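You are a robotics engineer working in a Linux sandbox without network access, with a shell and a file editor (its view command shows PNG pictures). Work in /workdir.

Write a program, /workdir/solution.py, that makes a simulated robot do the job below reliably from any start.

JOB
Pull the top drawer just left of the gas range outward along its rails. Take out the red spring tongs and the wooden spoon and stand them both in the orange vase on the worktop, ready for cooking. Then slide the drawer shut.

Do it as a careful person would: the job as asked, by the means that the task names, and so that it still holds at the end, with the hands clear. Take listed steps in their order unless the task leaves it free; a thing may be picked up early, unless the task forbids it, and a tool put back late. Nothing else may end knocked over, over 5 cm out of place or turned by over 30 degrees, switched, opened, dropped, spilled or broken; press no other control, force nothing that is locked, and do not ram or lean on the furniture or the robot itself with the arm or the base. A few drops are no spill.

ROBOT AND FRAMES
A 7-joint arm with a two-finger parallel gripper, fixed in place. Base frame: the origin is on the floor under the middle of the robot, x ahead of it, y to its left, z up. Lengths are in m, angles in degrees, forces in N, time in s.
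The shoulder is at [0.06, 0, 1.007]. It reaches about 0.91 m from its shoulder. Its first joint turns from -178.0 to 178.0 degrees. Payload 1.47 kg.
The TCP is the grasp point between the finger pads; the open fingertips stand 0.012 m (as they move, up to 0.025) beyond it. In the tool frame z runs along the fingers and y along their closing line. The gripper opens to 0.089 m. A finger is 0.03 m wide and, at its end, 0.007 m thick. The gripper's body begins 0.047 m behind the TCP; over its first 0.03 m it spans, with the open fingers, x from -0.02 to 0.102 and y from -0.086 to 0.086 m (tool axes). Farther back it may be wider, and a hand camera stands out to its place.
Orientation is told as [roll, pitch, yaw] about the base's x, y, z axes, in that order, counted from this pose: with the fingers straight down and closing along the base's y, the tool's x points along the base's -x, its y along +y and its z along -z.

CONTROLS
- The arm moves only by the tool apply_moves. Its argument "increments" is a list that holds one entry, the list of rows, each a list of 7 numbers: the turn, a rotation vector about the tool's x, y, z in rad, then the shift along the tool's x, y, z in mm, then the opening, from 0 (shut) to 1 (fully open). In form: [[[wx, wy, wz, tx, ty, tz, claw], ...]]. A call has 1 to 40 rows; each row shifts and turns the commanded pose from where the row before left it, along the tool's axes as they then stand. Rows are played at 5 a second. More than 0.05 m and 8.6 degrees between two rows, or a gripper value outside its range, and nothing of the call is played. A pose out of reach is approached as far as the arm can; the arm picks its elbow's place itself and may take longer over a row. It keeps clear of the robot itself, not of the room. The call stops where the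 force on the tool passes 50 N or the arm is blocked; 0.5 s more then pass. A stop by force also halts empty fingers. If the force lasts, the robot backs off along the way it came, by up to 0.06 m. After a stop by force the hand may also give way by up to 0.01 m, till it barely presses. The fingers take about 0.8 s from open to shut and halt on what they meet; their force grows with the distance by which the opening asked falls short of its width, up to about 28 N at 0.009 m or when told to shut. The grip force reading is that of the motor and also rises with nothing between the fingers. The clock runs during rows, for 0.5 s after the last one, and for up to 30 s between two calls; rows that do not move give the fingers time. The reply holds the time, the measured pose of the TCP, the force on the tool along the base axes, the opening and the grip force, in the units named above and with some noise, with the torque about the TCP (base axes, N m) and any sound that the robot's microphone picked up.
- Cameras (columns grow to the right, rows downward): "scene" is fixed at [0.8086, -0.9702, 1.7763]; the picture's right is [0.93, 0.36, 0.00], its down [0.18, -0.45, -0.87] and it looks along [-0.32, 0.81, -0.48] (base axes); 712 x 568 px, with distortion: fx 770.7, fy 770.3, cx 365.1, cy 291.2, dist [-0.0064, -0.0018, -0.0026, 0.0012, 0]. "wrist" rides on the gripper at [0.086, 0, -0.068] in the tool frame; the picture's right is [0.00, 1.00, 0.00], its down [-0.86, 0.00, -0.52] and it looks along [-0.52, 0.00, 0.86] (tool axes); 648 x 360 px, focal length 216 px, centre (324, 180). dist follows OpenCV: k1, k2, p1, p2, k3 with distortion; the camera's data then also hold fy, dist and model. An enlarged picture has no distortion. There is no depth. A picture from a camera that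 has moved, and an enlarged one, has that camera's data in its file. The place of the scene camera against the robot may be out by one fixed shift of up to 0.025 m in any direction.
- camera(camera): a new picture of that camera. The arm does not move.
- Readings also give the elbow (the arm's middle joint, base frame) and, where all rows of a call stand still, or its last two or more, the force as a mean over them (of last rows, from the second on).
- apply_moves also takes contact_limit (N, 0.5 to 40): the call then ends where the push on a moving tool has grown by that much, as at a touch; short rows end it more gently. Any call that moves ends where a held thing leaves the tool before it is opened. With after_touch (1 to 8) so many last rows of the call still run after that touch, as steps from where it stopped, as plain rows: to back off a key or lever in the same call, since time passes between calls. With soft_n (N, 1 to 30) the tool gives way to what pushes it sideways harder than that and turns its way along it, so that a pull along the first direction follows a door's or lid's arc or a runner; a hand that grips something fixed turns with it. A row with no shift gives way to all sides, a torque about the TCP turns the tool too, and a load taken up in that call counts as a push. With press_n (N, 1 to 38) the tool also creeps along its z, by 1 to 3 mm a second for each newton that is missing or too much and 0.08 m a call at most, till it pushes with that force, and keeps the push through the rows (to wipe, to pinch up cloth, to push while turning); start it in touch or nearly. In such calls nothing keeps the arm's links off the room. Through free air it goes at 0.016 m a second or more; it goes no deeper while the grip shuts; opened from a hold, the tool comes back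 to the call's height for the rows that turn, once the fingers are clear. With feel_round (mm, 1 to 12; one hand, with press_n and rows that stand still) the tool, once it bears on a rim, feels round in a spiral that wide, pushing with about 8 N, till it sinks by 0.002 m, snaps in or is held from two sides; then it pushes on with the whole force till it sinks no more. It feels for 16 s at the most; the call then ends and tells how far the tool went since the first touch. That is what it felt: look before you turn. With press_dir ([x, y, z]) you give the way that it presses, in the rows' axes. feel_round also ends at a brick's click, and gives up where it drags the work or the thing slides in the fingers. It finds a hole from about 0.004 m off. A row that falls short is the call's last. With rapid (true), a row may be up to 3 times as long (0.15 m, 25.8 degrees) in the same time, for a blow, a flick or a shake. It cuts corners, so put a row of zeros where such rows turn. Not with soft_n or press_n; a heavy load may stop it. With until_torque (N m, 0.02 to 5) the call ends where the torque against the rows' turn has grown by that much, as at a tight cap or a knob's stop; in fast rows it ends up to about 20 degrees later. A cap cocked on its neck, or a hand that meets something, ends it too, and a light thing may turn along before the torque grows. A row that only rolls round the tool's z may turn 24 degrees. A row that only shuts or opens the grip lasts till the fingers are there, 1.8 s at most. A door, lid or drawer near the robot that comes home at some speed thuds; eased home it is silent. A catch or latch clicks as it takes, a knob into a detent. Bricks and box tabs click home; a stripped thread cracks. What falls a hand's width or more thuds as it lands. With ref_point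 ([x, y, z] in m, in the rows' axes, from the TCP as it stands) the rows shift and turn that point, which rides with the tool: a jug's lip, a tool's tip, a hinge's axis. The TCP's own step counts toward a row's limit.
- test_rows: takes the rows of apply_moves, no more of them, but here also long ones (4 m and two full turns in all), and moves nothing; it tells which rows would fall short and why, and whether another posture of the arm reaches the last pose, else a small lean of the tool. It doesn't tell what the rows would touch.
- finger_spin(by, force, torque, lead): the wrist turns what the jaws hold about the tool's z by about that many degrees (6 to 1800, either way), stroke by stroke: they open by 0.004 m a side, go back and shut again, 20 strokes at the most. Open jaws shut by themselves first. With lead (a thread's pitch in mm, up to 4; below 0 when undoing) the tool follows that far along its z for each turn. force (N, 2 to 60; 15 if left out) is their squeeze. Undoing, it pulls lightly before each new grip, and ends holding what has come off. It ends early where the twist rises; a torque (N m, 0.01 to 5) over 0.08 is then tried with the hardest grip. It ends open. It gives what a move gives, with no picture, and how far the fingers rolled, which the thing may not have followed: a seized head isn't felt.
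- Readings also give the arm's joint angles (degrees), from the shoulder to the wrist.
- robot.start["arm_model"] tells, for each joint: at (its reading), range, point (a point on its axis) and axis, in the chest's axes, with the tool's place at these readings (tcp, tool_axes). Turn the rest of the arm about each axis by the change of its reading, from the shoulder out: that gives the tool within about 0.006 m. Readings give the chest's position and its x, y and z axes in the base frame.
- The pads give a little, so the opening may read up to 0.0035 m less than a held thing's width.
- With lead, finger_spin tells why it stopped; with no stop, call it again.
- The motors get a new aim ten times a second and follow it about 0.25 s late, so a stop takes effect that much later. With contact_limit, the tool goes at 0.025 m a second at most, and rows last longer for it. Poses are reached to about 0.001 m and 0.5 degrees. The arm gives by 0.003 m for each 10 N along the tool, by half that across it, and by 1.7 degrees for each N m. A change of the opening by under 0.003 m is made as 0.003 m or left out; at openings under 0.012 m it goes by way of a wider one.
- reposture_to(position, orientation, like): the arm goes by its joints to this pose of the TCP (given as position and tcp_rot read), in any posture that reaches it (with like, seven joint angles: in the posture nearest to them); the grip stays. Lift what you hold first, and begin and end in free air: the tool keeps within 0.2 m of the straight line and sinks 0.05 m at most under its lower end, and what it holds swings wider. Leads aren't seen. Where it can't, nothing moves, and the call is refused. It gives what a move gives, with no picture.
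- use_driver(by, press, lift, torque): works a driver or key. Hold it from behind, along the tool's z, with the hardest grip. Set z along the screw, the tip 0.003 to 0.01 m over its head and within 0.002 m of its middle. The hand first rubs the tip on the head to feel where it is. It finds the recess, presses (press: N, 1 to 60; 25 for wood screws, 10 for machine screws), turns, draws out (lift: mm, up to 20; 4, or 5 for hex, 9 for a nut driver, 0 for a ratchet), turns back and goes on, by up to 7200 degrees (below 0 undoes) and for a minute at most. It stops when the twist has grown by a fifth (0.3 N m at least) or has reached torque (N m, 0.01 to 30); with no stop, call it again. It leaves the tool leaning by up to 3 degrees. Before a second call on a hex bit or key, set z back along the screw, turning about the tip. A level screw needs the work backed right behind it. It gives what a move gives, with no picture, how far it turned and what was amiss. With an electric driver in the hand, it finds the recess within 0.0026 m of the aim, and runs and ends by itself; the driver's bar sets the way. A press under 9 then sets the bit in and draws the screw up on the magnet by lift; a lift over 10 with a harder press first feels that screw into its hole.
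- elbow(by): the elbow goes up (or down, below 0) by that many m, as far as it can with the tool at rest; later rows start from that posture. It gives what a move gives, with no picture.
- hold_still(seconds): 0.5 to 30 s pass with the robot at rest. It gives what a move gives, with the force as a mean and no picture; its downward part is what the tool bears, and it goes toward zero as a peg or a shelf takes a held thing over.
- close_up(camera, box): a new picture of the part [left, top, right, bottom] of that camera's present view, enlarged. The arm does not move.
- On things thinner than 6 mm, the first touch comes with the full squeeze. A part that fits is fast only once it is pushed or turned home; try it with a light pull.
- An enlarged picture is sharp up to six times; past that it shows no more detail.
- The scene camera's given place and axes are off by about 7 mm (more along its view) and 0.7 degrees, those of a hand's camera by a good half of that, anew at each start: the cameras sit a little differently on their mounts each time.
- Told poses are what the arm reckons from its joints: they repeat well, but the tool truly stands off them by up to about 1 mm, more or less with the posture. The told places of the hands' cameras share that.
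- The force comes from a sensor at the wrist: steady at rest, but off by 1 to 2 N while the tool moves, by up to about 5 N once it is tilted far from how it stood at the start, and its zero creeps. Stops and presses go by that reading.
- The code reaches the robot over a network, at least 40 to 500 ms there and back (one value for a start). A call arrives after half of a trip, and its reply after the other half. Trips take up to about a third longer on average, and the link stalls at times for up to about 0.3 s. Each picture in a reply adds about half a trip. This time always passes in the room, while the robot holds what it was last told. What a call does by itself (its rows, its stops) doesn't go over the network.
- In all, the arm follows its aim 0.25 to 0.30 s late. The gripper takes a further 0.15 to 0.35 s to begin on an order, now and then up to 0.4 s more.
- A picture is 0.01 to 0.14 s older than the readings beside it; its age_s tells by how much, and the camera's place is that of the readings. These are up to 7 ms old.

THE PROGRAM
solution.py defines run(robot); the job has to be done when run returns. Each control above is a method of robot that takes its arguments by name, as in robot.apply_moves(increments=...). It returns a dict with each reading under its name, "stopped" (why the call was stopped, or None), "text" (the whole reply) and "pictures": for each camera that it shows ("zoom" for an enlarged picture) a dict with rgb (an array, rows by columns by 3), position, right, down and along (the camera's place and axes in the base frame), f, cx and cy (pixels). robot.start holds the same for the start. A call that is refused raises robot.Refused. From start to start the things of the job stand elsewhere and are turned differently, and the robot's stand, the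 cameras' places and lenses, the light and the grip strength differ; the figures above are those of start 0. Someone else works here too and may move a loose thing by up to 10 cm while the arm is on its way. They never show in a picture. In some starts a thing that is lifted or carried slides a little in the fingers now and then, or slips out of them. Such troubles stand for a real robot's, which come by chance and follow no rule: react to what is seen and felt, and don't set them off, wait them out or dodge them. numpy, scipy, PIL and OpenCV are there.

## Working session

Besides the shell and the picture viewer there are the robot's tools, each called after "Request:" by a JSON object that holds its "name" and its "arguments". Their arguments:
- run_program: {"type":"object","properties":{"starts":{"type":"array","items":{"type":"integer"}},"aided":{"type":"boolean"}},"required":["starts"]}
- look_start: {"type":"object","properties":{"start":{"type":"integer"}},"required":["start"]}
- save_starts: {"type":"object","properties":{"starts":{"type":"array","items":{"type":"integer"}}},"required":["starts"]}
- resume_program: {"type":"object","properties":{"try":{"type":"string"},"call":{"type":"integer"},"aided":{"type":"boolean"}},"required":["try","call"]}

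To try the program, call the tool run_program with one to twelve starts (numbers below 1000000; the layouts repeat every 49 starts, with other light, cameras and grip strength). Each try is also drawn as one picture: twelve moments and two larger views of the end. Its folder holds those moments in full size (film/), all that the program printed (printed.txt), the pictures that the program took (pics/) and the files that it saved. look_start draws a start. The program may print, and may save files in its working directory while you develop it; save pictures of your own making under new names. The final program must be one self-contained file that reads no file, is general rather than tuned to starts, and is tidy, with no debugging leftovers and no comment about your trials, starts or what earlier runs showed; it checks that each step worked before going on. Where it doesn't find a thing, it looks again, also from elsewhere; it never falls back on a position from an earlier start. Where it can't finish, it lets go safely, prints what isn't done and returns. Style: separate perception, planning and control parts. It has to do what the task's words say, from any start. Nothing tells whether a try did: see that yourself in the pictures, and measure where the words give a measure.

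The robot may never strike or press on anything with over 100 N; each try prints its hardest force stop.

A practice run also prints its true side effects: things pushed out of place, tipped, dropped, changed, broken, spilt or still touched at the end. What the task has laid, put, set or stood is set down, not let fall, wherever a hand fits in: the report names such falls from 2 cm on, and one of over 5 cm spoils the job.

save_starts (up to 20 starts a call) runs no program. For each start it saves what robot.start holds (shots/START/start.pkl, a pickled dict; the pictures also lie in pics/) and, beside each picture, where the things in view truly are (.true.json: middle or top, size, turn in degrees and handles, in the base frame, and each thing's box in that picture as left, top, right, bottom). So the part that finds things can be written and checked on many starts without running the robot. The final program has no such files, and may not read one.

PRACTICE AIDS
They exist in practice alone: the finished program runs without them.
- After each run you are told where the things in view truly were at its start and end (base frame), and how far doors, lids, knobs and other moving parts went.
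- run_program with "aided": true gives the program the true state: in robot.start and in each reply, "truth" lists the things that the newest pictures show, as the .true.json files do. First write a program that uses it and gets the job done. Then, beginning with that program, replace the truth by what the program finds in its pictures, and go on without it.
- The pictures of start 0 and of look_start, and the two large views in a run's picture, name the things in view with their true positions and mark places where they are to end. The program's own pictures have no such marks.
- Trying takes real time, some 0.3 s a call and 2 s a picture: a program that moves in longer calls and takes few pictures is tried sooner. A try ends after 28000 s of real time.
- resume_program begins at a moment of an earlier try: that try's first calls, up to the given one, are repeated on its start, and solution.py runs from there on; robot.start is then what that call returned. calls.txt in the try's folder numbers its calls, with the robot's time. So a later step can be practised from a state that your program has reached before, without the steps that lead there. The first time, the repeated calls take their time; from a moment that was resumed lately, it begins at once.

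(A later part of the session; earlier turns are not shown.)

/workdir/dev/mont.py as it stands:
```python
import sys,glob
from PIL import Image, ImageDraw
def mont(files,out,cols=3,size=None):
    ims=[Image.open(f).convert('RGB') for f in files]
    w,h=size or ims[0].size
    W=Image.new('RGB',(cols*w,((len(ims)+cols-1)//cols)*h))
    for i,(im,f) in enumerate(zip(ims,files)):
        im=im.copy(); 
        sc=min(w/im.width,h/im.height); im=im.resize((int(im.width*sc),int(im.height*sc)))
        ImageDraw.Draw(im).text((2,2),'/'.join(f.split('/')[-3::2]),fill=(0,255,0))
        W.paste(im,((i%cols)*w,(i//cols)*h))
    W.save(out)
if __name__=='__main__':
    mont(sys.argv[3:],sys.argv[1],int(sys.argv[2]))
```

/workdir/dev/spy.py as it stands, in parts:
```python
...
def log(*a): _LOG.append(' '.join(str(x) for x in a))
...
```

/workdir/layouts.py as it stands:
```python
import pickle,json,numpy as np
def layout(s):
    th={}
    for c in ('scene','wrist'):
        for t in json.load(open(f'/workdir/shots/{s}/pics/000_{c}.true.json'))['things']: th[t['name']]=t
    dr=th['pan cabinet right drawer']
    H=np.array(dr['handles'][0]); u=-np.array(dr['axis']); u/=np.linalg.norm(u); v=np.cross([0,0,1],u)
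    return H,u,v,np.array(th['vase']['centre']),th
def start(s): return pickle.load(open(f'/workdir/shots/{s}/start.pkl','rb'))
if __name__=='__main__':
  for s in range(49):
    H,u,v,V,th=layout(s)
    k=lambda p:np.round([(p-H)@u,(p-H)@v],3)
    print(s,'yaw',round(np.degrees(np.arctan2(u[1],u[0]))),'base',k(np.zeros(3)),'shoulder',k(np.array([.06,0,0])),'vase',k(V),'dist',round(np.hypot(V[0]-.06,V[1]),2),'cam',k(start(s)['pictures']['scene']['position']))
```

Request:
{"name": "run_program", "arguments": {"starts": [0,1,3,4,17,20,24,25,26,34,41,45], "aided": true}}

```text
start 0: the program ran to its end; ended at 37 s after 22 calls; force stops 0; side effects: none; picture: runs/010_start0/film.png
truly, at the start (base frame, m): pan cabinet right drawer middle [0.711, 0.292, 0.77], slid to 0.0 (shut 0.0, open 0.4); vase middle [0.597, 0.504, 1.0], turned -133.0 degrees
truly, at the end (base frame, m): pan cabinet right drawer middle [0.456, 0.037, 0.77], slid to 0.361 (shut 0.0, open 0.4); tongs middle [0.611, 0.035, 0.747], turned -132.0 degrees; vase middle [0.597, 0.504, 1.0], turned -133.0 degrees; wooden spoon middle [0.498, 0.051, 0.74], turned 45.0 degrees; turner middle [0.434, 0.115, 0.742], turned 45.0 degrees; left front burner knob middle [0.767, -0.123, 0.866], turned to 0.0 degrees (shut 0.0, open 180.0); rubber glove middle [0.292, 0.427, 0.905]
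truly, parts that move: pan cabinet right drawer slides from 0 (shut) to 400 (open) mm: 0 at the start, 0 to 361 on the way, 361 at the end; left front burner knob turns from 0 (shut) to 180 (open) degrees: 0 at the start, 0 to 0 on the way, 0 at the end; left rear burner knob turns from 0 (shut) to 180 (open) degrees: 0 at the start, 0 to 0 on the way, 0 at the end; pan cabinet right door turns from 0 (shut) to 100 (open) degrees: 0 at the start, 0 to 0 on the way, 0 at the end
bar 0.37 F11 PULL 0.358 of 0.368 True

start 1: the program ran to its end; ended at 34 s after 21 calls; force stops 0; side effects: none; picture: runs/010_start1/film.png
truly, at the start (base frame, m): pan cabinet right drawer middle [0.746, 0.469, 0.77], slid to 0.0 (shut 0.0, open 0.4); vase middle [0.665, 0.354, 1.0], turned 62.0 degrees
truly, at the end (base frame, m): pan cabinet right drawer middle [0.474, 0.196, 0.77], slid to 0.3853 (shut 0.0, open 0.4); tongs middle [0.636, 0.19, 0.747], turned -128.0 degrees; vase middle [0.665, 0.354, 1.0], turned 62.0 degrees; wooden spoon middle [0.465, 0.216, 0.74], turned 45.0 degrees; turner middle [0.401, 0.28, 0.742], turned 45.0 degrees; extra large burner cap middle [0.988, 0.144, 0.931], turned -45.0 degrees; rubber glove middle [0.328, 0.603, 0.905]
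truly, parts that move: pan cabinet right drawer slides from 0 (shut) to 400 (open) mm: 0 at the start, 0 to 385.3 on the way, 385.3 at the end; left front burner knob turns from 0 (shut) to 180 (open) degrees: 0 at the start, 0 to 0 on the way, 0 at the end; left rear burner knob turns from 0 (shut) to 180 (open) degrees: 0 at the start, 0 to 0 on the way, 0 at the end; pan cabinet right door turns from 0 (shut) to 100 (open) degrees: 0 at the start, 0 to 0 on the way, 0 at the end
bar 0.39 F9 PULL 0.381 of 0.390 True

start 3: the program ran to its end; ended at 57 s after 30 calls; force stops 0; side effects: none; picture: runs/010_start3/film.png
truly, at the start (base frame, m): pan cabinet right drawer middle [0.809, 0.103, 0.77], slid to 0.0 (shut 0.0, open 0.4); vase middle [0.719, 0.305, 1.0], turned -59.0 degrees
truly, at the end (base frame, m): pan cabinet right drawer middle [0.421, 0.103, 0.77], slid to 0.3881 (shut 0.0, open 0.4); tongs middle [0.567, 0.002, 0.747], turned -170.0 degrees; vase middle [0.719, 0.305, 1.0], turned -59.0 degrees; wooden spoon middle [0.51, 0.113, 0.74], turned 175.0 degrees; turner middle [0.515, 0.214, 0.742], turned 0.0 degrees; left front burner knob middle [0.555, -0.229, 0.866], turned to 0.0 degrees (shut 0.0, open 180.0); rubber glove middle [0.608, 0.495, 0.905]; left rear burner knob middle [0.555, -0.322, 0.866], turned to 0.0 degrees (shut 0.0, open 180.0)
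truly, parts that move: pan cabinet right drawer slides from 0 (shut) to 400 (open) mm: 0 at the start, 0 to 388.1 on the way, 388.1 at the end; left front burner knob turns from 0 (shut) to 180 (open) degrees: 0 at the start, 0 to 0 on the way, 0 at the end; left rear burner knob turns from 0 (shut) to 180 (open) degrees: 0 at the start, 0 to 0 on the way, 0 at the end; pan cabinet right door turns from 0 (shut) to 100 (open) degrees: 0 at the start, 0 to 0 on the way, 0 at the end
bar 0.29 F14 front 0.39 F10 PULL 0.385 of 0.390 True

start 4: the program ran to its end; ended at 35 s after 20 calls; force stops 0; side effects: none; picture: runs/010_start4/film.png
truly, at the start (base frame, m): pan cabinet right drawer middle [0.247, 0.759, 0.77], slid to 0.0 (shut 0.0, open 0.4); vase middle [0.083, 0.775, 1.0], turned -163.0 degrees
truly, at the end (base frame, m): pan cabinet right drawer middle [0.247, 0.42, 0.77], slid to 0.3396 (shut 0.0, open 0.4); tongs middle [0.321, 0.439, 0.747], turned 90.0 degrees; vase middle [0.083, 0.775, 1.0], turned -163.0 degrees; wooden spoon middle [0.226, 0.433, 0.74], turned 90.0 degrees; turner middle [0.136, 0.433, 0.742], turned 90.0 degrees; left front burner knob middle [0.579, 0.505, 0.866], turned to 0.0 degrees (shut 0.0, open 180.0); rubber glove middle [-0.145, 0.558, 0.905]; left rear burner knob middle [0.672, 0.505, 0.866], turned to 0.0 degrees (shut 0.0, open 180.0)
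truly, parts that move: pan cabinet right drawer slides from 0 (shut) to 400 (open) mm: 0 at the start, 0 to 339.6 on the way, 339.6 at the end; left front burner knob turns from 0 (shut) to 180 (open) degrees: 0 at the start, 0 to 0 on the way, 0 at the end; left rear burner knob turns from 0 (shut) to 180 (open) degrees: 0 at the start, 0 to 0 on the way, 0 at the end; oven temperature knob turns from 0 (shut) to 260 (open) degrees: 0 at the start, 0 to 0 on the way, 0 at the end; pan cabinet right door turns from 0 (shut) to 100 (open) degrees: 0 at the start, 0 to 0 on the way, 0 at the end
bar 0.35 F13 PULL 0.339 of 0.348 True

start 17: the program ran to its end; ended at 32 s after 19 calls; force stops 0; side effects: none; picture: runs/010_start17/film.png
truly, at the start (base frame, m): pan cabinet right drawer middle [0.645, -0.287, 0.77], slid to 0.0 (shut 0.0, open 0.4); vase middle [0.661, -0.443, 1.0], turned -150.0 degrees
truly, at the end (base frame, m): pan cabinet right drawer middle [0.454, -0.095, 0.77], slid to 0.2714 (shut 0.0, open 0.4); tongs middle [0.363, -0.22, 0.747], turned 131.0 degrees; vase middle [0.661, -0.443, 1.0], turned -150.0 degrees; wooden spoon middle [0.476, -0.114, 0.74], turned 146.0 degrees; turner middle [0.584, -0.069, 0.742], turned -45.0 degrees; rubber glove middle [0.78, 0.132, 0.905]
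truly, parts that move: pan cabinet right drawer slides from 0 (shut) to 400 (open) mm: 0 at the start, 0 to 271.4 on the way, 271.4 at the end; left front burner knob turns from 0 (shut) to 180 (open) degrees: 0 at the start, 0 to 0 on the way, 0 at the end; pan cabinet right door turns from 0 (shut) to 100 (open) degrees: 0 at the start, 0 to 0 on the way, 0 at the end; left rear burner knob turns from 0 (shut) to 180 (open) degrees: 0 at the start, 0 to 0 on the way, 0 at the end
bar 0.28 F8 PULL 0.268 of 0.276 True

start 20: the program ran to its end; ended at 34 s after 20 calls; force stops 0; side effects: none; picture: runs/010_start20/film.png
truly, at the start (base frame, m): pan cabinet right drawer middle [0.64, 0.363, 0.77], slid to 0.0 (shut 0.0, open 0.4); vase middle [0.573, 0.586, 1.0], turned -23.0 degrees
truly, at the end (base frame, m): pan cabinet right drawer middle [0.453, 0.175, 0.77], slid to 0.265 (shut 0.0, open 0.4); tongs middle [0.585, 0.14, 0.747], turned 46.0 degrees; vase middle [0.573, 0.586, 1.0], turned -23.0 degrees; wooden spoon middle [0.478, 0.163, 0.74], turned -129.0 degrees; turner middle [0.432, 0.252, 0.742], turned 45.0 degrees; rubber glove middle [0.222, 0.497, 0.905]
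truly, parts that move: pan cabinet right drawer slides from 0 (shut) to 400 (open) mm: 0 at the start, 0 to 265 on the way, 265 at the end; left front burner knob turns from 0 (shut) to 180 (open) degrees: 0 at the start, 0 to 0 on the way, 0 at the end; left rear burner knob turns from 0 (shut) to 180 (open) degrees: 0 at the start, 0 to 0 on the way, 0 at the end; pan cabinet right door turns from 0 (shut) to 100 (open) degrees: 0 at the start, 0 to 0 on the way, 0 at the end
bar 0.27 F10 PULL 0.261 of 0.268 True

start 24: the program ran to its end; ended at 37 s after 21 calls; force stops 0; side effects: none; picture: runs/010_start24/film.png
truly, at the start (base frame, m): pan cabinet right drawer middle [0.296, 0.709, 0.77], slid to 0.0 (shut 0.0, open 0.4); vase middle [0.195, 0.843, 1.0], turned -127.0 degrees
truly, at the end (base frame, m): pan cabinet right drawer middle [0.296, 0.42, 0.77], slid to 0.2893 (shut 0.0, open 0.4); tongs middle [0.391, 0.548, 0.747], turned -107.0 degrees; vase middle [0.195, 0.843, 1.0], turned -127.0 degrees; wooden spoon middle [0.27, 0.477, 0.74], turned 93.0 degrees; turner middle [0.186, 0.529, 0.742], turned 90.0 degrees; rubber glove middle [-0.095, 0.508, 0.905]
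truly, parts that move: pan cabinet right drawer slides from 0 (shut) to 400 (open) mm: 0 at the start, 0 to 289.3 on the way, 289.3 at the end; left front burner knob turns from 0 (shut) to 180 (open) degrees: 0 at the start, 0 to 0 on the way, 0 at the end; pan cabinet right door turns from 0 (shut) to 100 (open) degrees: 0 at the start, 0 to 0 on the way, 0 at the end; left rear burner knob turns from 0 (shut) to 180 (open) degrees: 0 at the start, 0 to 0 on the way, 0 at the end
bar 0.30 F9 PULL 0.289 of 0.298 True

start 25: the program ran to its end; ended at 32 s after 20 calls; force stops 0; side effects: none; picture: runs/010_start25/film.png
truly, at the start (base frame, m): pan cabinet right drawer middle [0.64, 0.434, 0.77], slid to 0.0 (shut 0.0, open 0.4); vase middle [0.52, 0.391, 1.0], turned 139.0 degrees
truly, at the end (base frame, m): pan cabinet right drawer middle [0.434, 0.227, 0.77], slid to 0.2917 (shut 0.0, open 0.4); tongs middle [0.544, 0.183, 0.747], turned 45.0 degrees; vase middle [0.52, 0.391, 1.0], turned 139.0 degrees; wooden spoon middle [0.472, 0.246, 0.74], turned 45.0 degrees; turner middle [0.408, 0.309, 0.742], turned 45.0 degrees; rubber glove middle [0.221, 0.568, 0.905]
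truly, parts that move: pan cabinet right drawer slides from 0 (shut) to 400 (open) mm: 0 at the start, 0 to 291.7 on the way, 291.7 at the end; left front burner knob turns from 0 (shut) to 180 (open) degrees: 0 at the start, 0 to 0 on the way, 0 at the end; left rear burner knob turns from 0 (shut) to 180 (open) degrees: 0 at the start, 0 to 0 on the way, 0 at the end; pan cabinet right door turns from 0 (shut) to 100 (open) degrees: 0 at the start, 0 to 0 on the way, 0 at the end
bar 0.30 F11 PULL 0.290 of 0.298 True

start 26: the program ran to its end; ended at 43 s after 30 calls; force stops 0; side effects: none; picture: runs/010_start26/film.png
truly, at the start (base frame, m): pan cabinet right drawer middle [0.428, 0.575, 0.77], slid to 0.0 (shut 0.0, open 0.4); vase middle [0.48, 0.685, 1.0], turned 31.0 degrees
truly, at the end (base frame, m): pan cabinet right drawer middle [0.252, 0.399, 0.77], slid to 0.2488 (shut 0.0, open 0.4); tongs middle [0.354, 0.397, 0.747], turned 58.0 degrees; vase middle [0.48, 0.685, 1.0], turned 31.0 degrees; wooden spoon middle [0.329, 0.504, 0.74], turned 45.0 degrees; turner middle [0.265, 0.568, 0.742], turned 45.0 degrees; left rear burner knob middle [0.55, 0.094, 0.866], turned to 0.0 degrees (shut 0.0, open 180.0); extra large burner cap middle [0.67, 0.25, 0.931], turned -45.0 degrees; rubber glove middle [0.01, 0.709, 0.905]
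truly, parts that move: pan cabinet right drawer slides from 0 (shut) to 400 (open) mm: 0 at the start, 0 to 248.8 on the way, 248.8 at the end; left front burner knob turns from 0 (shut) to 180 (open) degrees: 0 at the start, 0 to 0 on the way, 0 at the end; pan cabinet right door turns from 0 (shut) to 100 (open) degrees: 0 at the start, 0 to 0 on the way, 0 at the end; left rear burner knob turns from 0 (shut) to 180 (open) degrees: 0 at the start, 0 to 0 on the way, 0 at the end
bar 0.13 F9 front 0.25 F8 PULL 0.242 of 0.250 True

start 34: the program ran to its end; ended at 50 s after 29 calls; force stops 0; side effects: none; picture: runs/010_start34/film.png
truly, at the start (base frame, m): pan cabinet right drawer middle [0.428, 0.646, 0.77], slid to 0.0 (shut 0.0, open 0.4); vase middle [0.556, 0.621, 1.0], turned -17.0 degrees; left front burner knob middle [0.484, 0.231, 0.866], turned to 0.0 degrees (shut 0.0, open 180.0)
truly, at the end (base frame, m): pan cabinet right drawer middle [0.219, 0.436, 0.77], slid to 0.296 (shut 0.0, open 0.4); tongs middle [0.335, 0.379, 0.747], turned 53.0 degrees; vase middle [0.556, 0.621, 1.0], turned -17.0 degrees; wooden spoon middle [0.285, 0.531, 0.74], turned 45.0 degrees; turner middle [0.221, 0.595, 0.742], turned 45.0 degrees; left front burner knob middle [0.484, 0.231, 0.866], turned to 0.0 degrees (shut 0.0, open 180.0); rubber glove middle [0.009, 0.78, 0.905]; left rear burner knob middle [0.55, 0.165, 0.866], turned to 0.0 degrees (shut 0.0, open 180.0)
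truly, parts that move: pan cabinet right drawer slides from 0 (shut) to 400 (open) mm: 0 at the start, 0 to 296 on the way, 296 at the end; left front burner knob turns from 0 (shut) to 180 (open) degrees: 0 at the start, 0 to 0 on the way, 0 at the end; left rear burner knob turns from 0 (shut) to 180 (open) degrees: 0 at the start, 0 to 0 on the way, 0 at the end; pan cabinet right door turns from 0 (shut) to 100 (open) degrees: 0 at the start, 0 to 0 on the way, 0 at the end
bar 0.24 F10 front 0.3 F8 PULL 0.288 of 0.298 True

start 41: the program ran to its end; ended at 45 s after 29 calls; force stops 0; side effects: none; picture: runs/010_start41/film.png
truly, at the start (base frame, m): pan cabinet right drawer middle [0.428, 0.575, 0.77], slid to 0.0 (shut 0.0, open 0.4); vase middle [0.515, 0.636, 1.0], turned -112.0 degrees
truly, at the end (base frame, m): pan cabinet right drawer middle [0.252, 0.398, 0.77], slid to 0.2495 (shut 0.0, open 0.4); tongs middle [0.345, 0.325, 0.747], turned -138.0 degrees; vase middle [0.515, 0.636, 1.0], turned -112.0 degrees; wooden spoon middle [0.294, 0.413, 0.74], turned 45.0 degrees; turner middle [0.23, 0.476, 0.742], turned 45.0 degrees; extra large burner cap middle [0.67, 0.25, 0.931], turned -45.0 degrees; rubber glove middle [0.01, 0.709, 0.905]
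truly, parts that move: pan cabinet right drawer slides from 0 (shut) to 400 (open) mm: 0 at the start, 0 to 249.5 on the way, 249.5 at the end; left front burner knob turns from 0 (shut) to 180 (open) degrees: 0 at the start, 0 to 0 on the way, 0 at the end; pan cabinet right door turns from 0 (shut) to 100 (open) degrees: 0 at the start, 0 to 0 on the way, 0 at the end; left rear burner knob turns from 0 (shut) to 180 (open) degrees: 0 at the start, 0 to 0 on the way, 0 at the end
bar 0.13 F9 front 0.25 F10 PULL 0.244 of 0.250 True

start 45: the program ran to its end; ended at 50 s after 30 calls; force stops 0; side effects: none; picture: runs/010_start45/film.png
truly, at the start (base frame, m): pan cabinet right drawer middle [0.759, -0.047, 0.77], slid to 0.0 (shut 0.0, open 0.4); vase middle [0.908, -0.008, 1.0], turned 96.0 degrees
truly, at the end (base frame, m): pan cabinet right drawer middle [0.37, -0.047, 0.77], slid to 0.3891 (shut 0.0, open 0.4); tongs middle [0.524, -0.105, 0.747], turned 2.0 degrees; vase middle [0.908, -0.008, 1.0], turned 96.0 degrees; wooden spoon middle [0.393, -0.026, 0.74], turned 0.0 degrees; turner middle [0.393, 0.064, 0.742], turned 0.0 degrees; left front burner knob middle [0.505, -0.379, 0.866], turned to 0.0 degrees (shut 0.0, open 180.0); rubber glove middle [0.558, 0.345, 0.905]; left rear burner knob middle [0.505, -0.472, 0.866], turned to 0.0 degrees (shut 0.0, open 180.0)
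truly, parts that move: pan cabinet right drawer slides from 0 (shut) to 400 (open) mm: 0 at the start, 0 to 389.1 on the way, 389.1 at the end; left front burner knob turns from 0 (shut) to 180 (open) degrees: 0 at the start, 0 to 0 on the way, 0 at the end; left rear burner knob turns from 0 (shut) to 180 (open) degrees: 0 at the start, 0 to 0 on the way, 0 at the end; pan cabinet right door turns from 0 (shut) to 100 (open) degrees: 0 at the start, 0 to 0 on the way, 0 at the end
bar 0.23 F9 front 0.39 F10 PULL 0.382 of 0.390 True
```

```bash
cd /workdir; cat > dev/survey.py <<'E'
import sys,glob,pickle,numpy as np,json,os
sys.path.insert(0,'/workdir')
from layouts import *
def survey():
    out={}
    for r in sorted(glob.glob('/workdir/runs/*/log.pkl')):
        run=r.split('/')[-2]
        if not 8<=int(run[:3])<=14: continue
        s=int(run.split('start')[1]); L=pickle.load(open(r,'rb')); H,u,v,V,_=layout(s%49); T={}
        for c in L:
            tr={t['name']:t for t in c[2].get('truth',[])}
            if 'pan cabinet right drawer' in tr and c[0]=='camera':
                now=tr['pan cabinet right drawer']['now']; T['pull']=now
                for n in ('tongs','wooden spoon','turner'):
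                    if n in tr:
                        t=tr[n]; p=np.array(t['centre'])-H
                        T[n]=(round(p@u+now,3),round(p@v,3),round((t['yaw']-np.degrees(np.arctan2(u[1],u[0]))+90)%360-90))
        out[s]=T
    return out
if __name__=='__main__':
    S=survey(); json.dump(S,open('/workdir/dev/survey.json','w'))
    for s in sorted(S): print(s,*[f'{k[:5]} '+(str(tuple(float(x) for x in v)) if k!='pull' else str(v)) for k,v in S[s].items()])
E
python3 dev/survey.py
for s in 0 3 17 20 24 45; do ls runs/010_start$s/pics/*wrist.png | tail -2; done > /tmp/l; python3 dev/mont.py pics/a.png 3 $(cat /tmp/l)
```

```text
0 pull 0.361 tongs (0.331, -0.111, 183.0) woode (0.262, -0.02, 0.0) turne (0.262, 0.071, 0.0)
1 pull 0.3853 tongs (0.332, -0.12, 187.0) woode (0.23, 0.02, 0.0) turne (0.23, 0.11, 0.0)
3 pull 0.3881 tongs (0.368, -0.101, 190.0) woode (0.311, 0.01, 175.0) turne (0.316, 0.111, 0.0)
4 pull 0.3396 tongs (0.242, -0.074, 0.0) woode (0.236, 0.021, 0.0) turne (0.236, 0.111, 0.0)
13 pull 0.1569 tongs (0.361, -0.075, 0.0) woode (0.355, 0.02, 0.0) turne (0.355, 0.11, 0.0)
14 pull 0.2568 tongs (0.301, -0.085, 172.0) woode (0.289, 0.02, 0.0) turne (0.289, 0.11, 0.0)
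17 pull 0.2714 tongs (0.247, -0.152, 176.0) woode (0.252, 0.003, 191.0) turne (0.296, 0.111, 0.0)
18 pull 0.2599 tongs (0.278, -0.087, 179.0) woode (0.262, -0.021, 0.0) turne (0.262, 0.069, 0.0)
20 pull 0.265 tongs (0.291, -0.118, 1.0) woode (0.232, -0.026, 186.0) turne (0.262, 0.069, 0.0)
24 pull 0.2893 tongs (0.35, -0.095, 163.0) woode (0.279, 0.026, 3.0) turne (0.331, 0.11, 0.0)
25 pull 0.2917 tongs (0.269, -0.109, 0.0) woode (0.263, -0.013, 0.0) turne (0.262, 0.076, 0.0)
26 pull 0.2488 tongs (0.293, -0.074, 13.0) woode (0.351, 0.02, 0.0) turne (0.351, 0.11, 0.0)
34 pull 0.296 tongs (0.264, -0.122, 8.0) woode (0.336, 0.021, 0.0) turne (0.336, 0.111, 0.0)
41 pull 0.2495 tongs (0.236, -0.118, 177.0) woode (0.262, -0.02, 0.0) turne (0.262, 0.07, 0.0)
44 pull 0.2028 tongs (0.247, -0.143, 167.0) woode (0.258, 0.01, 1.0) turne (0.233, 0.11, 0.0)
45 pull 0.3891 tongs (0.376, -0.058, 2.0) woode (0.245, 0.021, 0.0) turne (0.245, 0.111, 0.0)
```

View /workdir/pics/a.png

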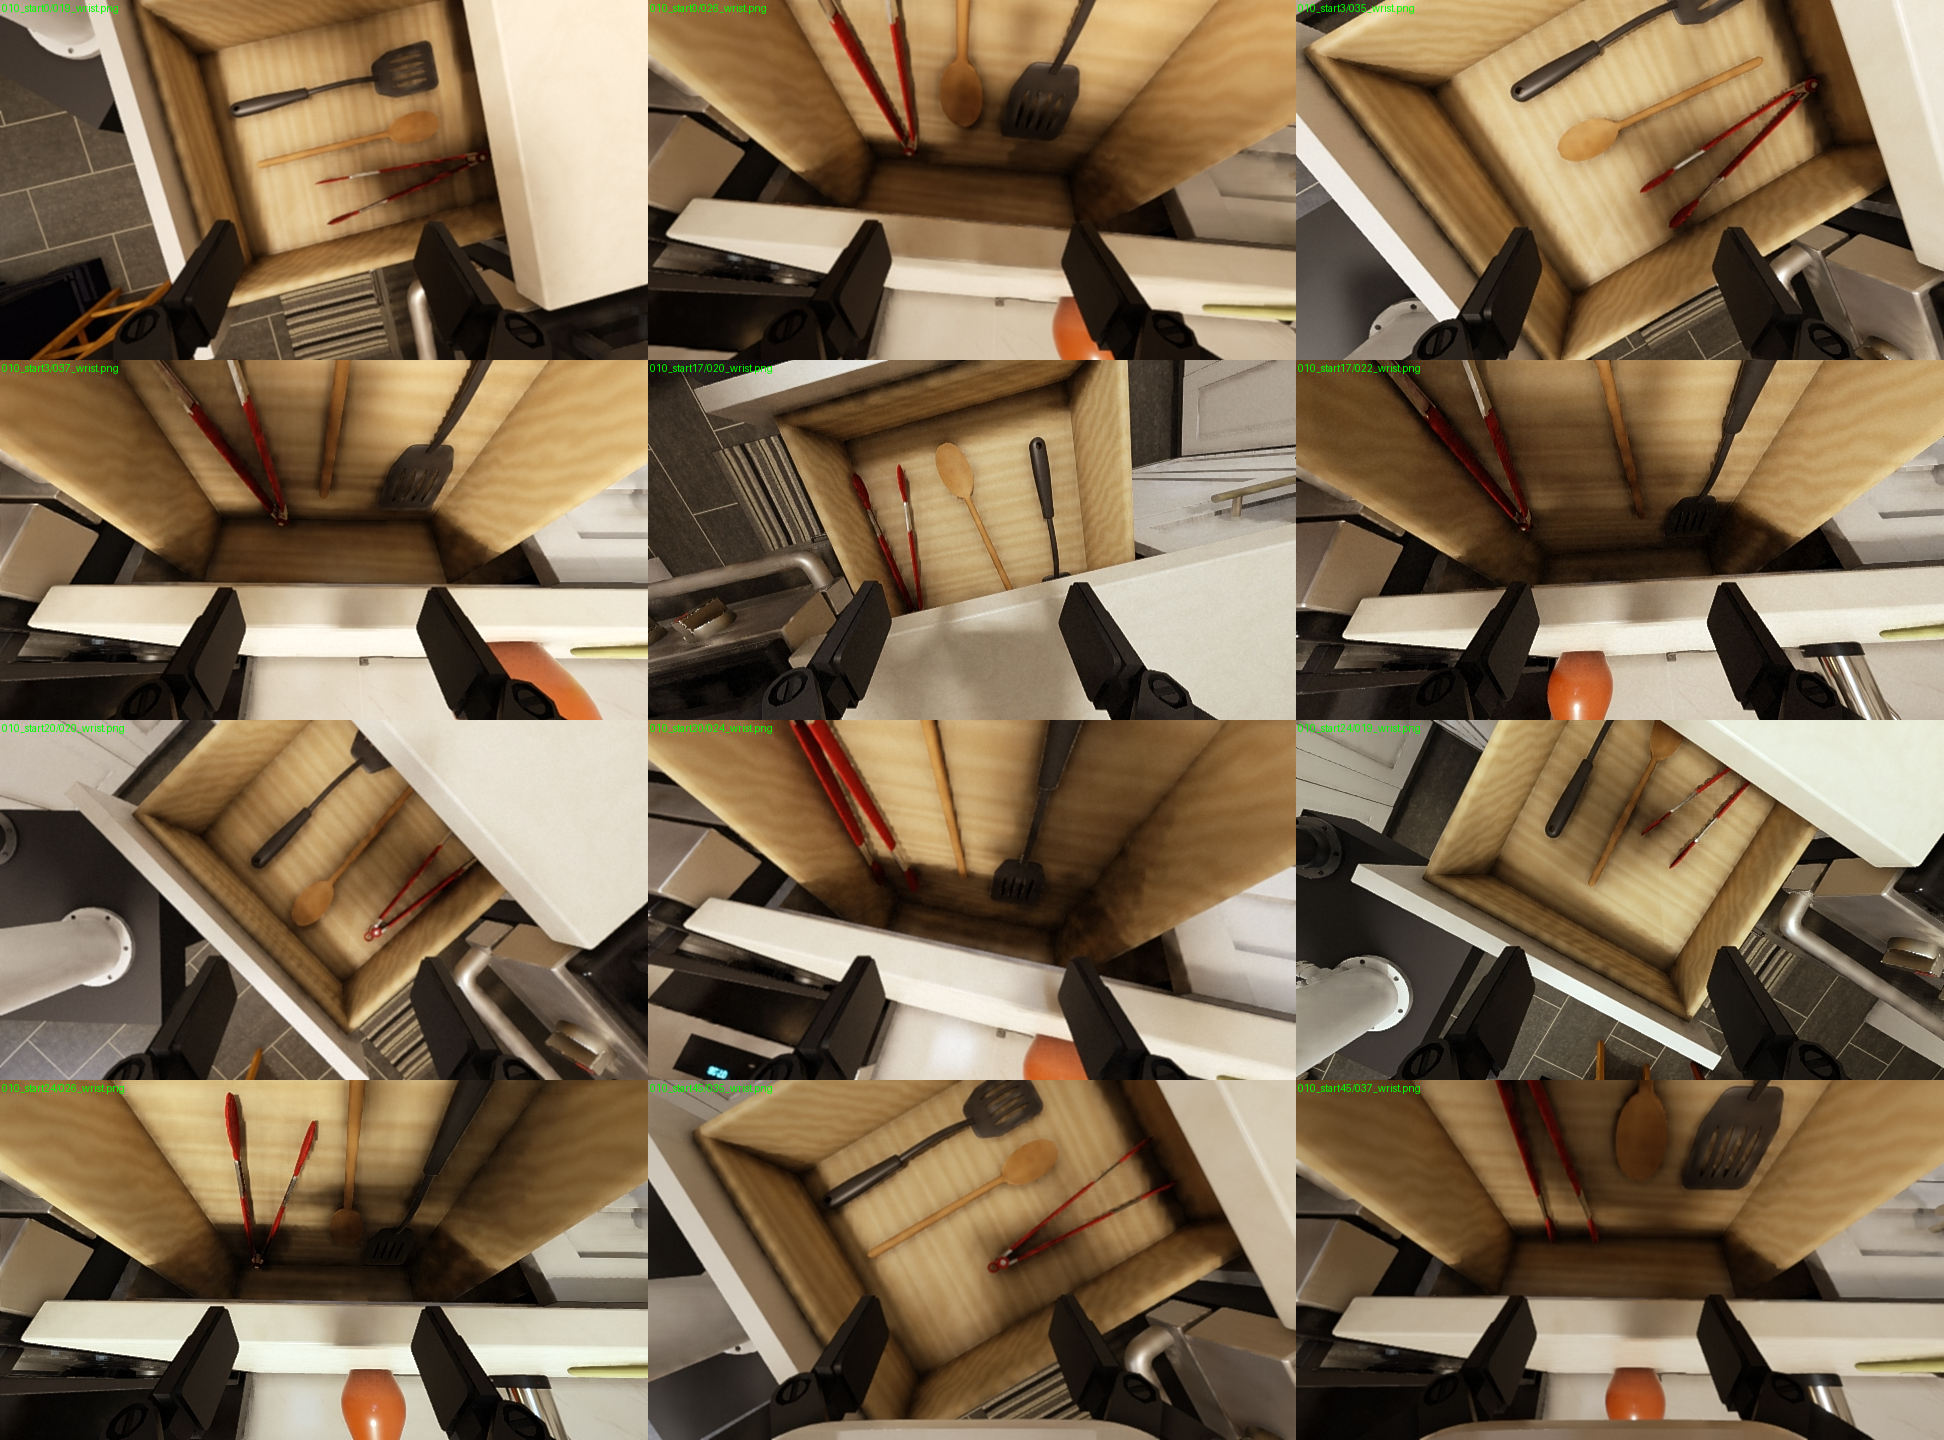

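```bash
cd /workdir && ls && ls src dev runs && wc -l src/* dev/*.py
```

```text
dev
layouts.py
pics
runs
shots
solution.py
src
start0
tab.py
dev:
base.py
kin0.py
mont.py
p1.py
p2.py
p3.py
p4.py
p5.py
spy.py
survey.json
survey.py
tri.py

runs:
004_start0
005_start9
006_start9
007_start32
008_start44
009_start13
009_start14
009_start18
009_start26
010_start0
010_start1
010_start17
010_start20
010_start24
010_start25
010_start26
010_start3
010_start34
010_start4
010_start41
010_start45

src:
00_head.py
10_geometry.py
20_models.py
30_view.py
40_motion.py
42_views.py
45_drawer_plans.py
60_control.py
    9 src/00_head.py
  100 src/10_geometry.py
  215 src/20_models.py
   85 src/30_view.py
  144 src/40_motion.py
   27 src/42_views.py
   76 src/45_drawer_plans.py
   73 src/60_control.py
   43 dev/base.py
   38 dev/kin0.py
   14 dev/mont.py
   19 dev/p1.py
   22 dev/p2.py
   24 dev/p3.py
   22 dev/p4.py
   40 dev/p5.py
   25 dev/spy.py
   22 dev/survey.py
   13 dev/tri.py
 1011 total
```

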